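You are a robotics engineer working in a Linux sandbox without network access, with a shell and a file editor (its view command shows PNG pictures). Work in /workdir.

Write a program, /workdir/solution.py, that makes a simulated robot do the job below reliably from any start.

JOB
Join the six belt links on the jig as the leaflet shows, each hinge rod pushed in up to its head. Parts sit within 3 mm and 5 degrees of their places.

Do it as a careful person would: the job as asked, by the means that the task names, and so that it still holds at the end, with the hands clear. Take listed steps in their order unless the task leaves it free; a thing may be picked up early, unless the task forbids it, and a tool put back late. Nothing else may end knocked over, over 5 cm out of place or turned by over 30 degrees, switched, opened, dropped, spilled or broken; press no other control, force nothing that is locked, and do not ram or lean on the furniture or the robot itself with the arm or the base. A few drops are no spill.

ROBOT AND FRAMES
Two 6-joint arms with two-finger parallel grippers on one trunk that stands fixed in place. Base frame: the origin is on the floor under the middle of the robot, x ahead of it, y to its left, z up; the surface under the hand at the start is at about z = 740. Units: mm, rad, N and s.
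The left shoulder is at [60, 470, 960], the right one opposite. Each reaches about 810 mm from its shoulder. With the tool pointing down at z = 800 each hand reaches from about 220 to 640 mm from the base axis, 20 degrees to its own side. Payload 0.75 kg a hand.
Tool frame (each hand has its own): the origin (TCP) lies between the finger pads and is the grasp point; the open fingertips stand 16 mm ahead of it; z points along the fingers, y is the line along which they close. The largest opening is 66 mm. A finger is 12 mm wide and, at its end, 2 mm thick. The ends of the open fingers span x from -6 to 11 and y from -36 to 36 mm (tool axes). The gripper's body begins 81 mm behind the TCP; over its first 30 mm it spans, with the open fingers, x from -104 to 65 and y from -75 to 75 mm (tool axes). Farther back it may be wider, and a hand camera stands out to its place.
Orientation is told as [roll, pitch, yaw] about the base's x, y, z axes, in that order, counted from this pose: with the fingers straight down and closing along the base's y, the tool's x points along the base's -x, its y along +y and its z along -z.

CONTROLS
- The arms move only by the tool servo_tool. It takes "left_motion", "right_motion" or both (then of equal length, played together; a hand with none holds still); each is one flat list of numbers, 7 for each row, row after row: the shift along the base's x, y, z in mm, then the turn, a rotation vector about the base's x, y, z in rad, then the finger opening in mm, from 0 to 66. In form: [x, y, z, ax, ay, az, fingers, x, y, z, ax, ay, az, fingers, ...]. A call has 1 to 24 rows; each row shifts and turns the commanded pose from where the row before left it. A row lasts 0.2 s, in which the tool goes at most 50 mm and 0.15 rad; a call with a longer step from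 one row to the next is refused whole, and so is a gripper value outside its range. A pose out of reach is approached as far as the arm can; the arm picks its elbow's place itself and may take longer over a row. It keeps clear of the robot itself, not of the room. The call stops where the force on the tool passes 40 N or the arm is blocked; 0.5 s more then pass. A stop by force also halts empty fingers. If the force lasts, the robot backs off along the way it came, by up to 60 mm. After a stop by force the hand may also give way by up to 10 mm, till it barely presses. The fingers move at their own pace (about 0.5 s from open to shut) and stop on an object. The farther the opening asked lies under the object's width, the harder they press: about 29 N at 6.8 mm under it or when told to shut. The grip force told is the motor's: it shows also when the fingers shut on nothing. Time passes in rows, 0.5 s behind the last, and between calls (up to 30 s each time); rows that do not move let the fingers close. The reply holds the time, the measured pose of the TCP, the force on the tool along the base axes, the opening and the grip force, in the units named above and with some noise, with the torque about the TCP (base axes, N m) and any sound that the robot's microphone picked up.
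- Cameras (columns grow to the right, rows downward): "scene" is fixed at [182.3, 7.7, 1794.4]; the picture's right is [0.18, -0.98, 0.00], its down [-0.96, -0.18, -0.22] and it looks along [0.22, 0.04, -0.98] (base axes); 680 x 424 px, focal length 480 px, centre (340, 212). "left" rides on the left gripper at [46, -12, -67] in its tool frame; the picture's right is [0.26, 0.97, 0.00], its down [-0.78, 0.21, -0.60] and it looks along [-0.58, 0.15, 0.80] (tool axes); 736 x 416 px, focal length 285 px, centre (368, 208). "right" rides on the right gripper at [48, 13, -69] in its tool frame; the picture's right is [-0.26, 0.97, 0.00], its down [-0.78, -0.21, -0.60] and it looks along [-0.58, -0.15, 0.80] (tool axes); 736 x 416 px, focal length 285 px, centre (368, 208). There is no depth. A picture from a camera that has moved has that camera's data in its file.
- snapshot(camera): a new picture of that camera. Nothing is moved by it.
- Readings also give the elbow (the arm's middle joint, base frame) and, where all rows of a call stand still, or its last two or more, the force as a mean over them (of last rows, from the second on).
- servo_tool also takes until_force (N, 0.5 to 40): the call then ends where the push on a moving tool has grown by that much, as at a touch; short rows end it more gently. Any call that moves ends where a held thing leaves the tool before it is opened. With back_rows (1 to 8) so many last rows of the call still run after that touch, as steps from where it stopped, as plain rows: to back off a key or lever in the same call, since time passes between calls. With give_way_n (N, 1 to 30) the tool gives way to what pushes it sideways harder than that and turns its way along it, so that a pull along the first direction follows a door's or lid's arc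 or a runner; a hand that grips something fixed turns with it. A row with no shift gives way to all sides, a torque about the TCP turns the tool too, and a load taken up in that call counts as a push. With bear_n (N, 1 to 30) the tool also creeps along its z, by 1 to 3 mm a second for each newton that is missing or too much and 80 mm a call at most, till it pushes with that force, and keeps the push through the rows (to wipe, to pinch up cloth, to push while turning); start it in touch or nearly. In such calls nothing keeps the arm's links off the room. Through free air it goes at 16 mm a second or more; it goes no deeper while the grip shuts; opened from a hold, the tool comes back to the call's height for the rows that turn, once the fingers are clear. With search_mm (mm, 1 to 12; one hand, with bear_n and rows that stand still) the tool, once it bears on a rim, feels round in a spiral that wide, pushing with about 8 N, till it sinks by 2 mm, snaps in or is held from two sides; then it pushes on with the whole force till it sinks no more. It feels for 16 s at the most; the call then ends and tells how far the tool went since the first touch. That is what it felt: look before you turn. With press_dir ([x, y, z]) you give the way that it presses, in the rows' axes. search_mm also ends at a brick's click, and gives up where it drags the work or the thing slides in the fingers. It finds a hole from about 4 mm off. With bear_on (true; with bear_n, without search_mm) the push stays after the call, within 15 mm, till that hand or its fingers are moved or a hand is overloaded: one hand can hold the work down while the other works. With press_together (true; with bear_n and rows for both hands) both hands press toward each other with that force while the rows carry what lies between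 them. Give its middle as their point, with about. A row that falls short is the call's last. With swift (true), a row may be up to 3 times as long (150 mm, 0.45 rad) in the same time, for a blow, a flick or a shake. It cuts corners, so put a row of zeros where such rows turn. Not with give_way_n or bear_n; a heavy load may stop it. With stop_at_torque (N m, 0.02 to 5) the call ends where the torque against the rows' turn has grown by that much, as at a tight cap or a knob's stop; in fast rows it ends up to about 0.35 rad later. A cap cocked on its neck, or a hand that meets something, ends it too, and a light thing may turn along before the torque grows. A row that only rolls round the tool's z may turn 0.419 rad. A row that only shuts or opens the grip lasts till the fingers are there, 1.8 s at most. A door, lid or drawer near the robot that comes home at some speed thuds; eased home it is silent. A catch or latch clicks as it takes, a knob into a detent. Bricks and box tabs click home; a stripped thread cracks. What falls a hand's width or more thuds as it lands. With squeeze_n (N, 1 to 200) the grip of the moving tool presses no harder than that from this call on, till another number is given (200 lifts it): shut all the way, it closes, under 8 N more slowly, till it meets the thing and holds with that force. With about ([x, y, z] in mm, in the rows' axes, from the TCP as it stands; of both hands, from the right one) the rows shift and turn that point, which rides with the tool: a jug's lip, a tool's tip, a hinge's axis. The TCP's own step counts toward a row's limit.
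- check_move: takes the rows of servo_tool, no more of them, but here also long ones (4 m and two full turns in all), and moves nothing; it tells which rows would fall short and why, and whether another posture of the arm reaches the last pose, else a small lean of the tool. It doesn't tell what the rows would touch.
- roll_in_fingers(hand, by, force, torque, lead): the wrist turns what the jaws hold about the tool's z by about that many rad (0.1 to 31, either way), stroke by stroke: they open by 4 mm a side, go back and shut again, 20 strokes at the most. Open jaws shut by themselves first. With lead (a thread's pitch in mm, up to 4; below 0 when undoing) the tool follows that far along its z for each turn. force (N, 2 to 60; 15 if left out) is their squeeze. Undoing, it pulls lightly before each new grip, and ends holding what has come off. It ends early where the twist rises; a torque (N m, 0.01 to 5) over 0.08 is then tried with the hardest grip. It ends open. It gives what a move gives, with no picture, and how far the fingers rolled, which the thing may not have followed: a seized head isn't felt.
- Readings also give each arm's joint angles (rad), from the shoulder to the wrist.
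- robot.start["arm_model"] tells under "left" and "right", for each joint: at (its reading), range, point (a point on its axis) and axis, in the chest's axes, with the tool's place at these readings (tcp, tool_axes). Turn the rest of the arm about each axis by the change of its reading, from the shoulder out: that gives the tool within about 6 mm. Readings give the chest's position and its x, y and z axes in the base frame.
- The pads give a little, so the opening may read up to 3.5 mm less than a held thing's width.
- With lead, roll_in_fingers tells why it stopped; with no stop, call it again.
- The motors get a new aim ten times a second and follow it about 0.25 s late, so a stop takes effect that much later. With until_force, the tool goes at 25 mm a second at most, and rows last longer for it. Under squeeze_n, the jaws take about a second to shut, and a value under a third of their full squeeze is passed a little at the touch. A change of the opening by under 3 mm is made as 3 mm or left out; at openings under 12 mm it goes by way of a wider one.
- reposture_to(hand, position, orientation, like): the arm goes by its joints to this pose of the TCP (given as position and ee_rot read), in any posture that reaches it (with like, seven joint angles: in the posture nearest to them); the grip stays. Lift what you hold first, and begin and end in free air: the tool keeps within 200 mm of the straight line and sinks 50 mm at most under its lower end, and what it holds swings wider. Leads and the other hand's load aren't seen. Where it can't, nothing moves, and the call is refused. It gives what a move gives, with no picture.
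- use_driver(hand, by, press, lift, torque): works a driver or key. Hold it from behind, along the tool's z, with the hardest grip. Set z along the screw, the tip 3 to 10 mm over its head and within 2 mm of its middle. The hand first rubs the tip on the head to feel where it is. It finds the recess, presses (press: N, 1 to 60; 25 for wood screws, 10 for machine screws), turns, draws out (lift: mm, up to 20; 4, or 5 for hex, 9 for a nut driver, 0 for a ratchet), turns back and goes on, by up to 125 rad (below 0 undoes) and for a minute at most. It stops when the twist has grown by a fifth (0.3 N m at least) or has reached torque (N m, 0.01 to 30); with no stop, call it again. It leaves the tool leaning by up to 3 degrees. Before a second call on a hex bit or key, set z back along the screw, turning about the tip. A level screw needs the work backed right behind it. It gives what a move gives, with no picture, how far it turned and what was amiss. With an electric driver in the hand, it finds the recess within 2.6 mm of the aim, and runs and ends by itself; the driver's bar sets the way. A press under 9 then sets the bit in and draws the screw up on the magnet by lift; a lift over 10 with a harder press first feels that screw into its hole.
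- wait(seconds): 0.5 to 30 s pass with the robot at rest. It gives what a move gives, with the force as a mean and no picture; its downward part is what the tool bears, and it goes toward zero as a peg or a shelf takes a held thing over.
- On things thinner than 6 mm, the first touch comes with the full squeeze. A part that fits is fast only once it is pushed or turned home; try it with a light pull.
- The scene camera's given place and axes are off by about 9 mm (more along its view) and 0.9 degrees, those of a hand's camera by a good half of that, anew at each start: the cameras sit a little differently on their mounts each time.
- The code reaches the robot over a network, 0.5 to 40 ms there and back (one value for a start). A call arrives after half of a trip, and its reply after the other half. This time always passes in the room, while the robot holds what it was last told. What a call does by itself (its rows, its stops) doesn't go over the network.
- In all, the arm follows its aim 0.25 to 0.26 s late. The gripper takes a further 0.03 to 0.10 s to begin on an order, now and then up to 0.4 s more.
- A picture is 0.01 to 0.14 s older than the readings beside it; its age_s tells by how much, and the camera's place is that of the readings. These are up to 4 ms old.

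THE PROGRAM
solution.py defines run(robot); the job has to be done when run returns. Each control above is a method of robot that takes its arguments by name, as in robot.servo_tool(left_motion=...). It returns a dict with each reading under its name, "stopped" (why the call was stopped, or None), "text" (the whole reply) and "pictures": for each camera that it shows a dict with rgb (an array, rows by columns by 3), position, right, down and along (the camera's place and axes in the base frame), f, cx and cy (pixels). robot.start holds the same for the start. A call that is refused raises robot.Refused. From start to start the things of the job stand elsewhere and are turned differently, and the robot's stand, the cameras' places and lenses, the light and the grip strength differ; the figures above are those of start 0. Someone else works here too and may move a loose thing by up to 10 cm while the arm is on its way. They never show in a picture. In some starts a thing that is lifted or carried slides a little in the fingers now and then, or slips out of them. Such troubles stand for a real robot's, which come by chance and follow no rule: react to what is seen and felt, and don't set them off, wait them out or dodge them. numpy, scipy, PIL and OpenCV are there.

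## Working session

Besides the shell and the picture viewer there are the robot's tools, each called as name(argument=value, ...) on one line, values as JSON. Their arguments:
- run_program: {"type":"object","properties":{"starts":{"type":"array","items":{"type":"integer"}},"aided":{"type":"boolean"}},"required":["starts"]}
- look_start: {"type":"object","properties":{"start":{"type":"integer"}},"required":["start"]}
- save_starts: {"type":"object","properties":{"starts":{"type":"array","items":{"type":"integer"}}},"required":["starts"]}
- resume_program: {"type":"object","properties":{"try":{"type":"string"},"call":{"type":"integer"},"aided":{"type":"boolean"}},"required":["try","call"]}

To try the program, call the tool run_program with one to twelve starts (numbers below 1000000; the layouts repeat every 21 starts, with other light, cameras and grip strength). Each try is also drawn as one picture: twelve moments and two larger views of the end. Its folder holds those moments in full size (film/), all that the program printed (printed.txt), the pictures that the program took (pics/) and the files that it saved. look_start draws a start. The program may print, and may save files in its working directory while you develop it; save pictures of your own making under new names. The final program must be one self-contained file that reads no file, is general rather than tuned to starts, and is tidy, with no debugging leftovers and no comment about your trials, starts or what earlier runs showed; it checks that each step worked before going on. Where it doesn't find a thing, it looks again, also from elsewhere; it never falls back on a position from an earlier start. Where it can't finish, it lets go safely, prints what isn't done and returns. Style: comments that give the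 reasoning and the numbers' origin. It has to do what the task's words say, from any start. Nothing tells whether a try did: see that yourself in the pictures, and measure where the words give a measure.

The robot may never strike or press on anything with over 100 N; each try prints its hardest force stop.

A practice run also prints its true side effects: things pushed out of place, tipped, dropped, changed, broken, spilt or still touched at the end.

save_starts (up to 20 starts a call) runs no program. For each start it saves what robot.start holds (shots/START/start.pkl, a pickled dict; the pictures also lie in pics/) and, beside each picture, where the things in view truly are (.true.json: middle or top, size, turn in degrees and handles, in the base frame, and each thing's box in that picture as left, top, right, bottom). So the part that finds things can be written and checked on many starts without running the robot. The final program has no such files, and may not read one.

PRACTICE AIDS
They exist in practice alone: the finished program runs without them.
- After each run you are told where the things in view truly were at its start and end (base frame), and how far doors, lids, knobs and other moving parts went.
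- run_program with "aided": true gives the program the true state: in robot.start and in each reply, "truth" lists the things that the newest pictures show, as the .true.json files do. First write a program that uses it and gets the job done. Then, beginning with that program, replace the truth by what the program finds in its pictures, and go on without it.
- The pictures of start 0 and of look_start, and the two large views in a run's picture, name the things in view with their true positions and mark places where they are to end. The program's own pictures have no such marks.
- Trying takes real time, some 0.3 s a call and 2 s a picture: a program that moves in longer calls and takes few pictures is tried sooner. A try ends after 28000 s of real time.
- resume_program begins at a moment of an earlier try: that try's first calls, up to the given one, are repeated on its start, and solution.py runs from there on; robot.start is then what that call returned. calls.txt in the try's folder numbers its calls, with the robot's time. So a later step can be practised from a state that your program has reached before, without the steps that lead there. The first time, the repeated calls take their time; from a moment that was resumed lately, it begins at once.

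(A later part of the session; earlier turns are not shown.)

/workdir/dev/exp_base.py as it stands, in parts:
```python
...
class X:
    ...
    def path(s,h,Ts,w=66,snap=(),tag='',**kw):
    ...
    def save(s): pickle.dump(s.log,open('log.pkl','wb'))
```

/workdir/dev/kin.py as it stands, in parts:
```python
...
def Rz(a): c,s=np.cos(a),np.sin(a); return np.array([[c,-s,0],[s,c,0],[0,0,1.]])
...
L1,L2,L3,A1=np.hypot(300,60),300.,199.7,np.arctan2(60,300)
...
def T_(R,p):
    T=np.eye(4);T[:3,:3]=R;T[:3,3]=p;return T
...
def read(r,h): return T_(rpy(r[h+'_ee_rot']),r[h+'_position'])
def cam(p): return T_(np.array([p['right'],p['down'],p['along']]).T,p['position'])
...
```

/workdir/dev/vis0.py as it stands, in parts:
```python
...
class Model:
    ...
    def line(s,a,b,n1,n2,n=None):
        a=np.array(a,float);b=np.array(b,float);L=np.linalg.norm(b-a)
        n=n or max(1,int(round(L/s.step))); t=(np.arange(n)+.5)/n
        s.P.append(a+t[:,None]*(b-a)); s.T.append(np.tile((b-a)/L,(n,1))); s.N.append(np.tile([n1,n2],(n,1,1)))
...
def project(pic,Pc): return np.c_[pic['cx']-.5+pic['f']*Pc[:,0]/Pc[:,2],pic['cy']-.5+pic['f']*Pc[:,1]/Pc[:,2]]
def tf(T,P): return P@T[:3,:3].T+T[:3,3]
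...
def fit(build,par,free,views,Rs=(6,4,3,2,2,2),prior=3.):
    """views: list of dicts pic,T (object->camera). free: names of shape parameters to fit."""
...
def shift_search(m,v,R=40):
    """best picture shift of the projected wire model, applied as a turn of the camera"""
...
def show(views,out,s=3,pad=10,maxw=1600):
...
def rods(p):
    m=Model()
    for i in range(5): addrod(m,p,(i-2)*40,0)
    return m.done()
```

View /workdir/my/a.png

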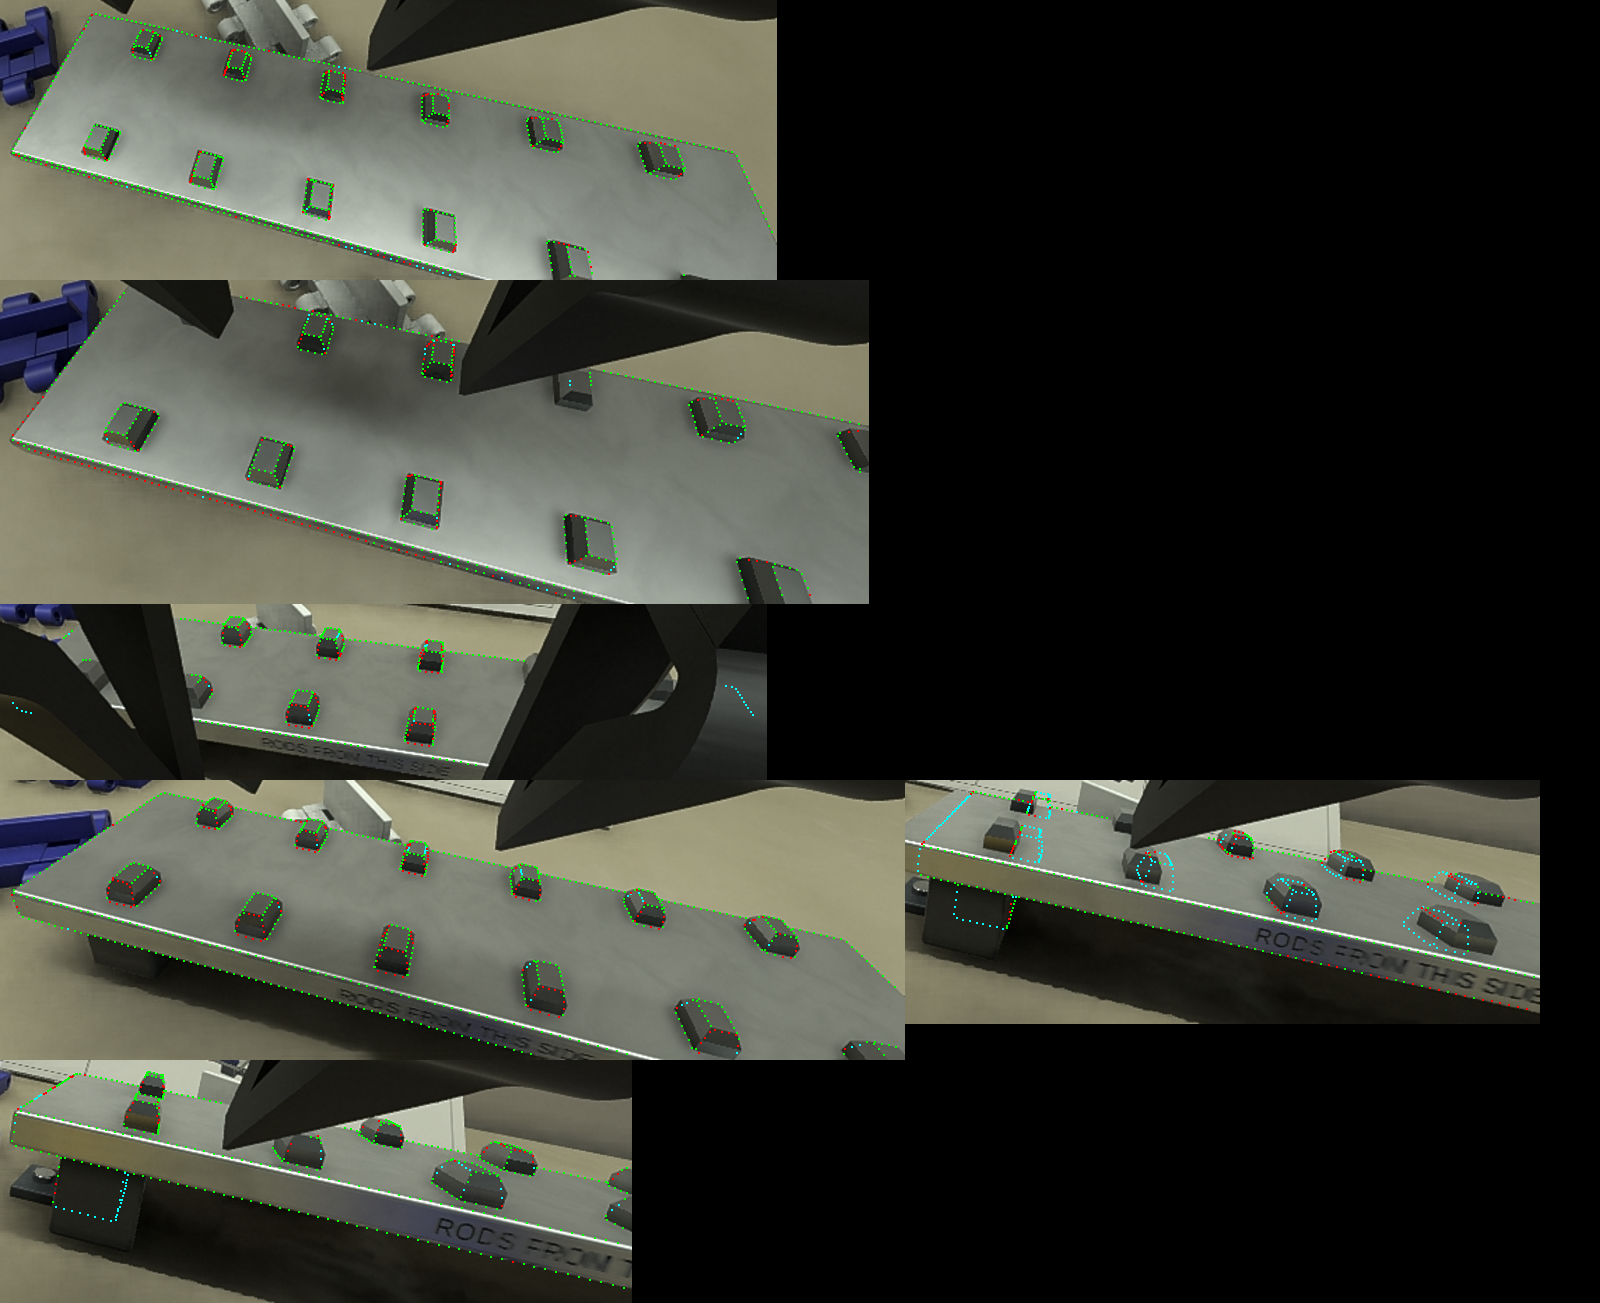

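```bash
cd /workdir; cat > /tmp/a.py <<'EOF'
import sys; sys.path.insert(0,'dev')
from vis0 import *
np.set_printoptions(precision=2,suppress=True,linewidth=250)
L=pickle.load(open('runs/004_start0/log.pkl','rb')); L2=pickle.load(open('runs/007_start0/log.pkl','rb'))
def V(pic,c=(498,70,780),yaw=-88): return dict(pic=pic,T=np.linalg.inv(cam(pic))@T_(Rz(np.radians(yaw)),c))
pr=[r['pictures']['right'] for r in L+L2[1:] if 'right' in r['pictures']]
print(len(pr))
par=dict(hl=20,hr=5.5,sl=73,sr=3,tl=81,tr=1)
c=np.array([396,-271,769])-30*np.array([np.cos(np.radians(-13)),np.sin(np.radians(-13)),0])
views=[V(pr[i],c,-103) for i in (0,1,2,-2,-1)]
for v in views: shift_search(rods(par),v,40)
fit(rods,par,[],views,Rs=(8,6,4,4,3))
for it in range(4):
    par=fit(rods,par,list(par),views,Rs=(6,4,3) if it<2 else (3,2,2,2))
print({k:round(float(v),2) for k,v in par.items()},[round(float(v['q'][0]),2) for v in views])
for v in views: T=cam(v['pic'])@v['T']; print(T[:3,3]-c,np.degrees(Rot.from_matrix(T[:3,:3]).as_euler('xyz')))
show(views,'my/a.png',s=2.2)
EOF
python3 /tmp/a.py
```

```text
8
{'hl': 17.43, 'hr': 5.34, 'sl': 76.57, 'sr': 2.73, 'tl': 82.72, 'tr': 1.13} [0.89, 0.89, 0.93, 0.89, 0.88]
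[-0.18 -6.14 -6.62] [  -0.97   -1.7  -101.47]
[ 0.91 -4.81 -7.  ] [  -1.08   -1.6  -101.31]
[ 6.12 -7.11 -1.43] [  -0.36   -1.91 -101.86]
[-1.19 -8.81  0.79] [   0.24   -1.3  -102.27]
[-0.68 -7.78 -2.17] [   0.16   -1.25 -101.82]
```

View /workdir/my/a.png

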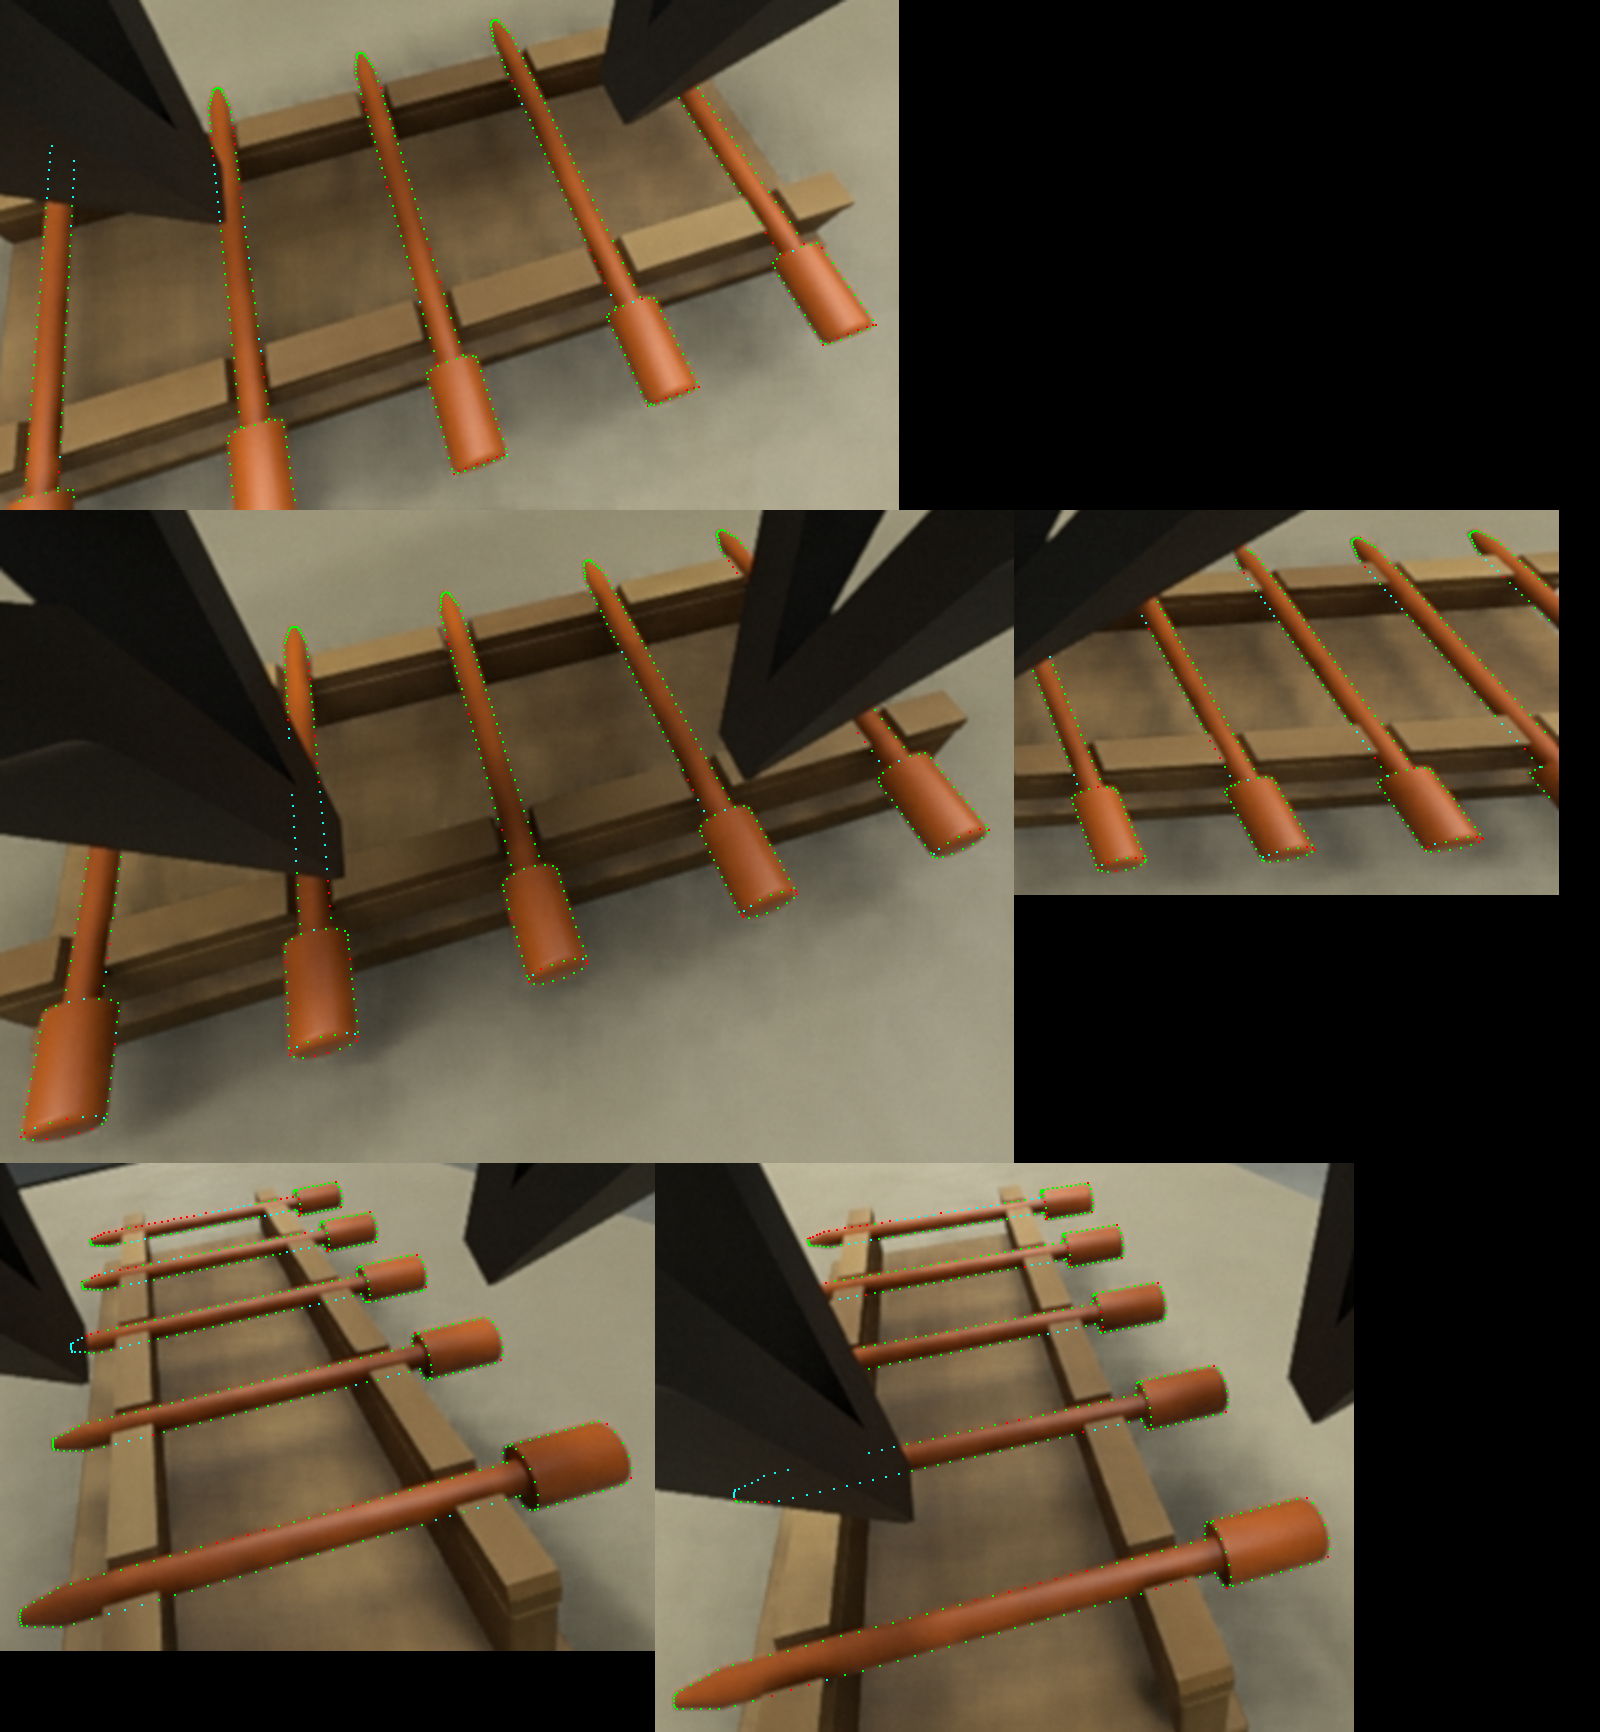

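```bash
cd /workdir; cat > /tmp/a.py <<'EOF'
import pickle,glob,numpy as np,cv2
from PIL import Image,ImageDraw
L=pickle.load(open('runs/005_start0/log.pkl','rb'))
W=Image.new('RGB',(1472,1664))
for k,i in enumerate((1,3)):
    a=L[i]['pictures']['left']['rgb']; a=(255*(a/255.)**.55).astype('u1')
    im=Image.fromarray(a).resize((1472,832),Image.BICUBIC); d=ImageDraw.Draw(im)
    for x in range(0,736,50): d.line([2*x,0,2*x,8],fill='red'); d.text((2*x+2,8),str(x),fill='red')
    for y in range(0,416,50): d.line([0,2*y,8,2*y],fill='red'); d.text((10,2*y),str(y),fill='red')
    W.paste(im,(0,832*k)); print(L[i]['left_width'])
W.save('my/a.png')
EOF
python3 /tmp/a.py
```

```text
66.0
20.4
```

View /workdir/my/a.png

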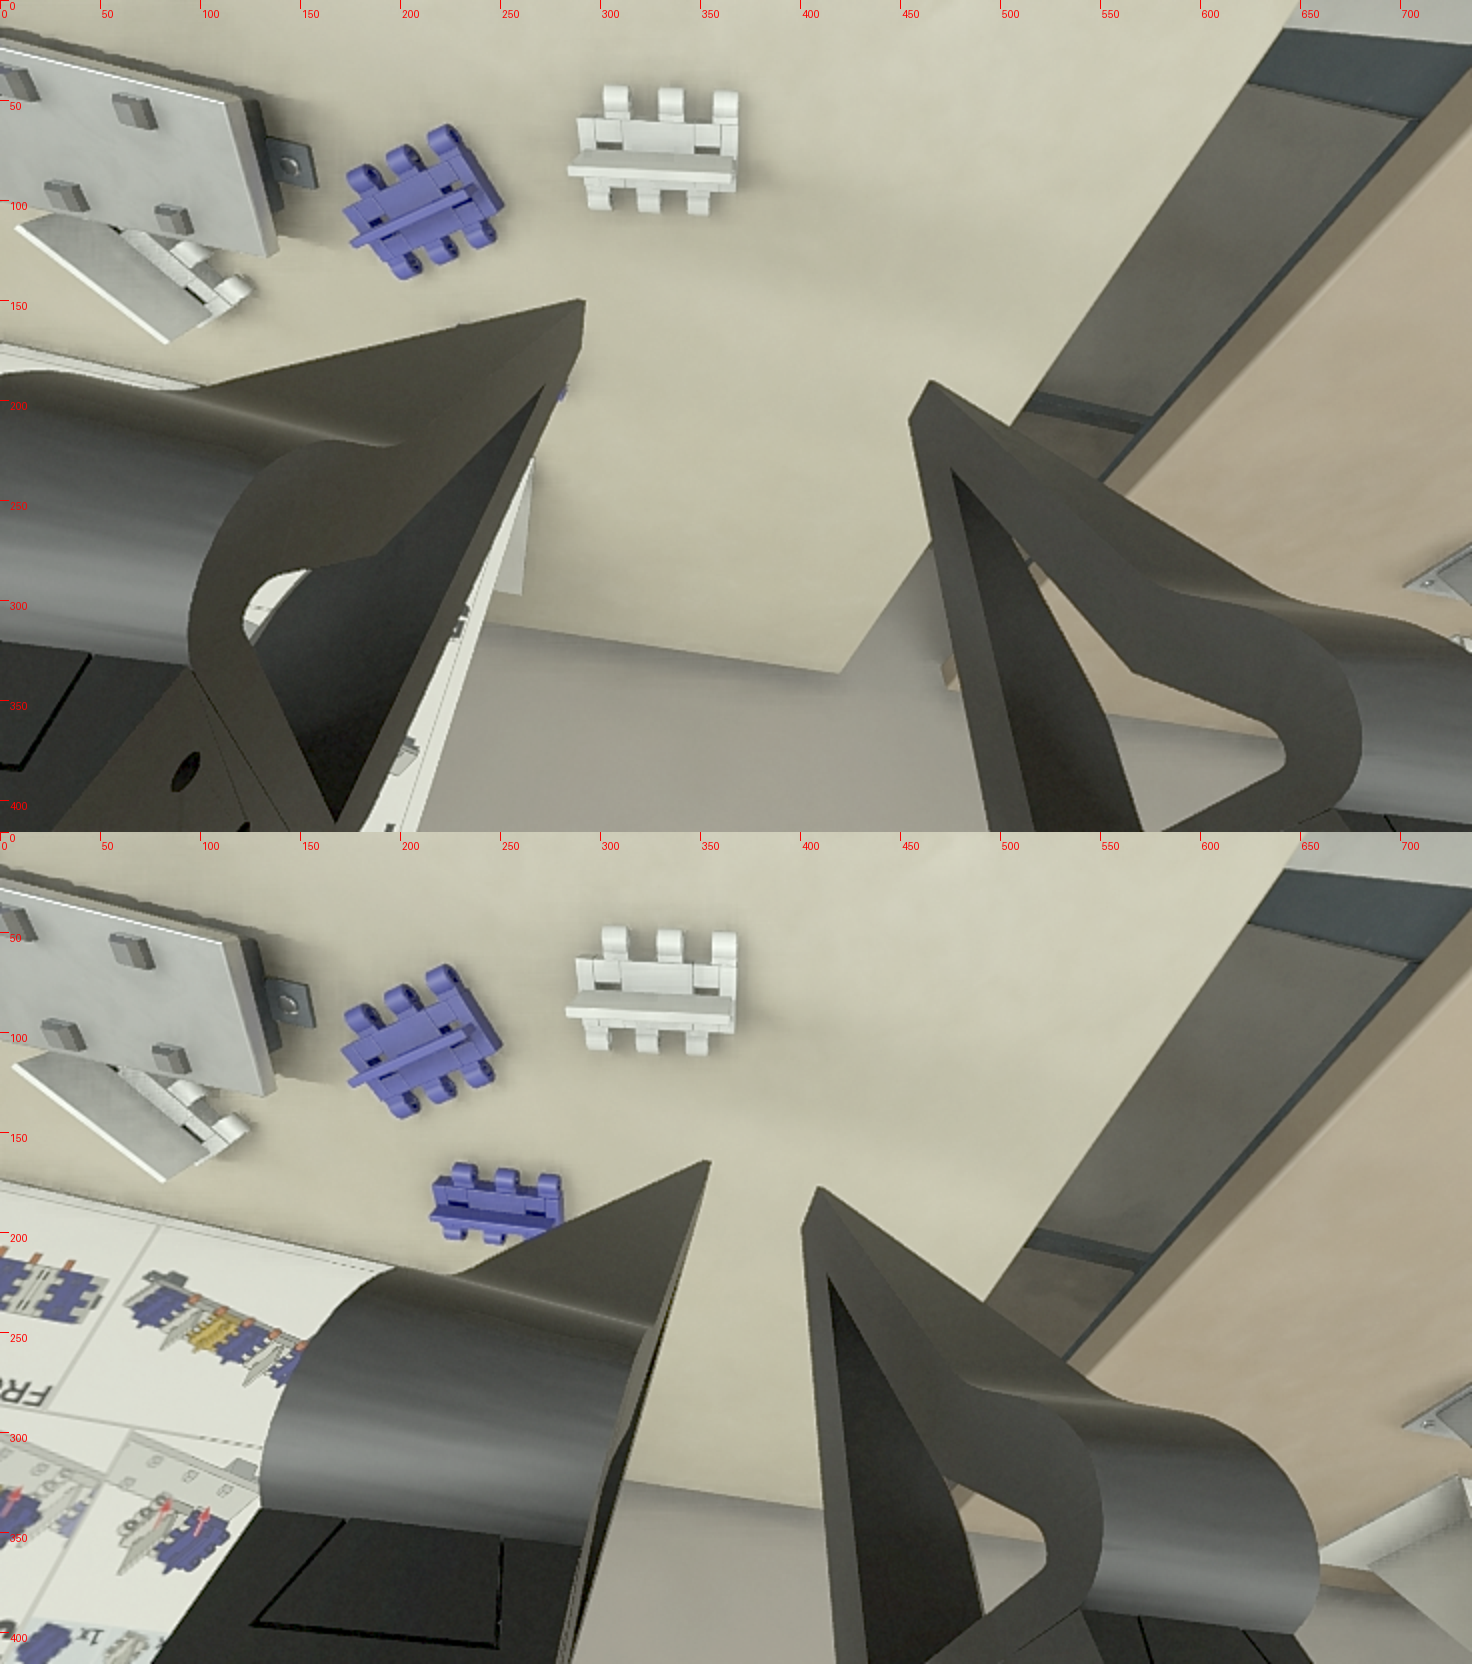

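```bash
cd /workdir; cat > /tmp/a.py <<'EOF'
import sys; sys.path.insert(0,'dev')
from vis0 import *
from scipy.optimize import least_squares
np.set_printoptions(precision=1,suppress=True,linewidth=250)
L=pickle.load(open('runs/005_start0/log.pkl','rb'))
pic=L[1]['pictures']['left']; Tc=np.linalg.inv(read(L[1],'left'))@cam(pic)
obs={'tipN':[(66,1,931,380),(66,-1,585,300),(20.4,1,820,355),(20.4,-1,711,329)],
'tipF':[(66,1,908,420),(66,-1,582,348),(20.4,1,801,398)],
'apex':[(66,1,952,470),(66,-1,545,385),(20.4,1,828,442)],
'bend':[(66,1,1335,808),(66,-1,190,668),(20.4,1,1085,776),(20.4,-1,585,713)],
'knee':[(66,1,1133,672),(66,-1,378,553),(20.4,1,945,645)],
'obend':[(20.4,1,1295,800),(20.4,-1,260,676)],
'oconc':[(20.4,1,1110,562),(20.4,-1,450,443),(66,-1,180,391),(66,1,1285,598)]}
names=list(obs)
def res(x):
    T=T_(Tc[:3,:3]@Rot.from_rotvec(x[3:6]).as_matrix(),Tc[:3,3]+x[:3]); Ti=np.linalg.inv(T); r=[]
    for i,n in enumerate(names):
        p=x[6+3*i:9+3*i]
        for w,s,u,v in obs[n]:
            y=s*(w/2+(p[1] if n[0]=='o' else 0))
            r+=list(project(pic,tf(Ti,np.array([[p[0],y,p[2]]])))[0]-[u/2-.5,v/2-.5])
        r.append(p[1]*1e-3)
    return r+list(x[:3]*.02)+list(x[3:6]*100)
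o=least_squares(res,np.r_[np.zeros(6),np.tile([0,10,0],len(names))])
print(o.x[:3],o.x[3:6]*57.3,o.x[6:].reshape(-1,3),o.fun,sep='\n')
x=o.x; T=T_(Tc[:3,:3]@Rot.from_rotvec(x[3:6]).as_matrix(),Tc[:3,3]+x[:3])
def back(u,v,y):
    d=T[:3,:3]@[(u/2-368)/285.2,(v/2-208)/285.2,1]; return T[:3,3]+d*(y-T[1,3])/d[1]
for u,v in [(990,830),(1135,570),(1170,588),(1240,605),(1300,635),(1345,680),(1362,740),(1355,780),(1335,808)]: print(back(u,v,33))
print(back(360,830,-33),back(290,830,-33))
EOF
python3 /tmp/a.py
```

```text
[ 0.1  0.4 -0.1]
[ 0.5 -2.9  1.1]
[[ -2.8  -0.   24.7]
 [-13.6   0.   26. ]
 [ -6.5  -0.    3.2]
 [ 14.8  -0.  -52.5]
 [  6.3  -0.  -38.8]
 [ 12.2  21.1 -51.2]
 [  8.3  21.9 -27.6]]
[  0.3  -1.9  -3.7   1.4  -2.8  -1.5  -2.9   0.1  -0.   -0.1  -1.3  -2.8   1.7  -1.6  -1.3   0.    1.5  -1.6  -2.7   1.1  -4.7  -0.7  -0.   16.5   5.6   0.4  -4.  -34.   -2.1  36.    5.1  -0.    8.9   1.7  -2.6  -0.2 -19.2  -4.1  -0.   -0.6   4.3
   0.5  -3.6   0.   -7.6  -1.6  -1.8  -0.1  -2.4   1.7   3.2  -2.1   0.    0.    0.   -0.    0.8  -5.1   1.8]
[-25.2  33.  -40.7]
[ 10.8  33.  -30.8]
[ 12.8  33.  -34.3]
[ 17.   33.  -38.9]
[ 19.1  33.  -42.8]
[ 19.4  33.  -46.2]
[ 17.7  33.  -49.2]
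[ 15.7  33.  -50.6]
[ 13.5  33.  -51.4]
[-20.3 -33.  -48.6] [ -6.3 -33.  -53. ]
```

```bash
cd /workdir; python3 - <<'EOF'
s=open('/tmp/a.py').read()
s=s.replace("(p[1] if n[0]=='o' else 0)","p[1]").replace("np.tile([0,10,0]","np.tile([0,1,-10]").replace("precision=1","precision=1")
s=s[:s.index("x=o.x; T=")]
open('/tmp/a.py','w').write(s)
EOF
python3 /tmp/a.py
```

```text
[ 0.  -5.5 -0. ]
[ 0.  -0.3  0.3]
[[ -3.    0.2  25.5]
 [-12.7  -0.3  25. ]
 [ -9.3   1.7   7.3]
 [  7.2   8.1 -48.9]
 [ -1.6   6.3 -33.2]
 [  7.   27.3 -48.8]
 [  6.5  25.3 -25.6]]
[ 0.2 -0.1 -0.3  0.2 -0.3 -0.4 -0.   0.2  0.   0.1 -0.  -0.3  0.6 -0.2 -0.7 -0.   0.1 -0.7  0.1  0.1  0.1  0.6  0.   0.4 -0.5  0.2 -0.6 -0.3  0.1 -0.3  1.   0.   0.2  0.1 -0.4  0.8 -0.3 -1.1  0.  -0.1  0.8  0.1 -0.6  0.   1.8  1.6  0.8 -0.6 -0.2
  0.1 -1.4 -0.7  0.   0.  -0.1 -0.   0.  -0.5  0.5]
```

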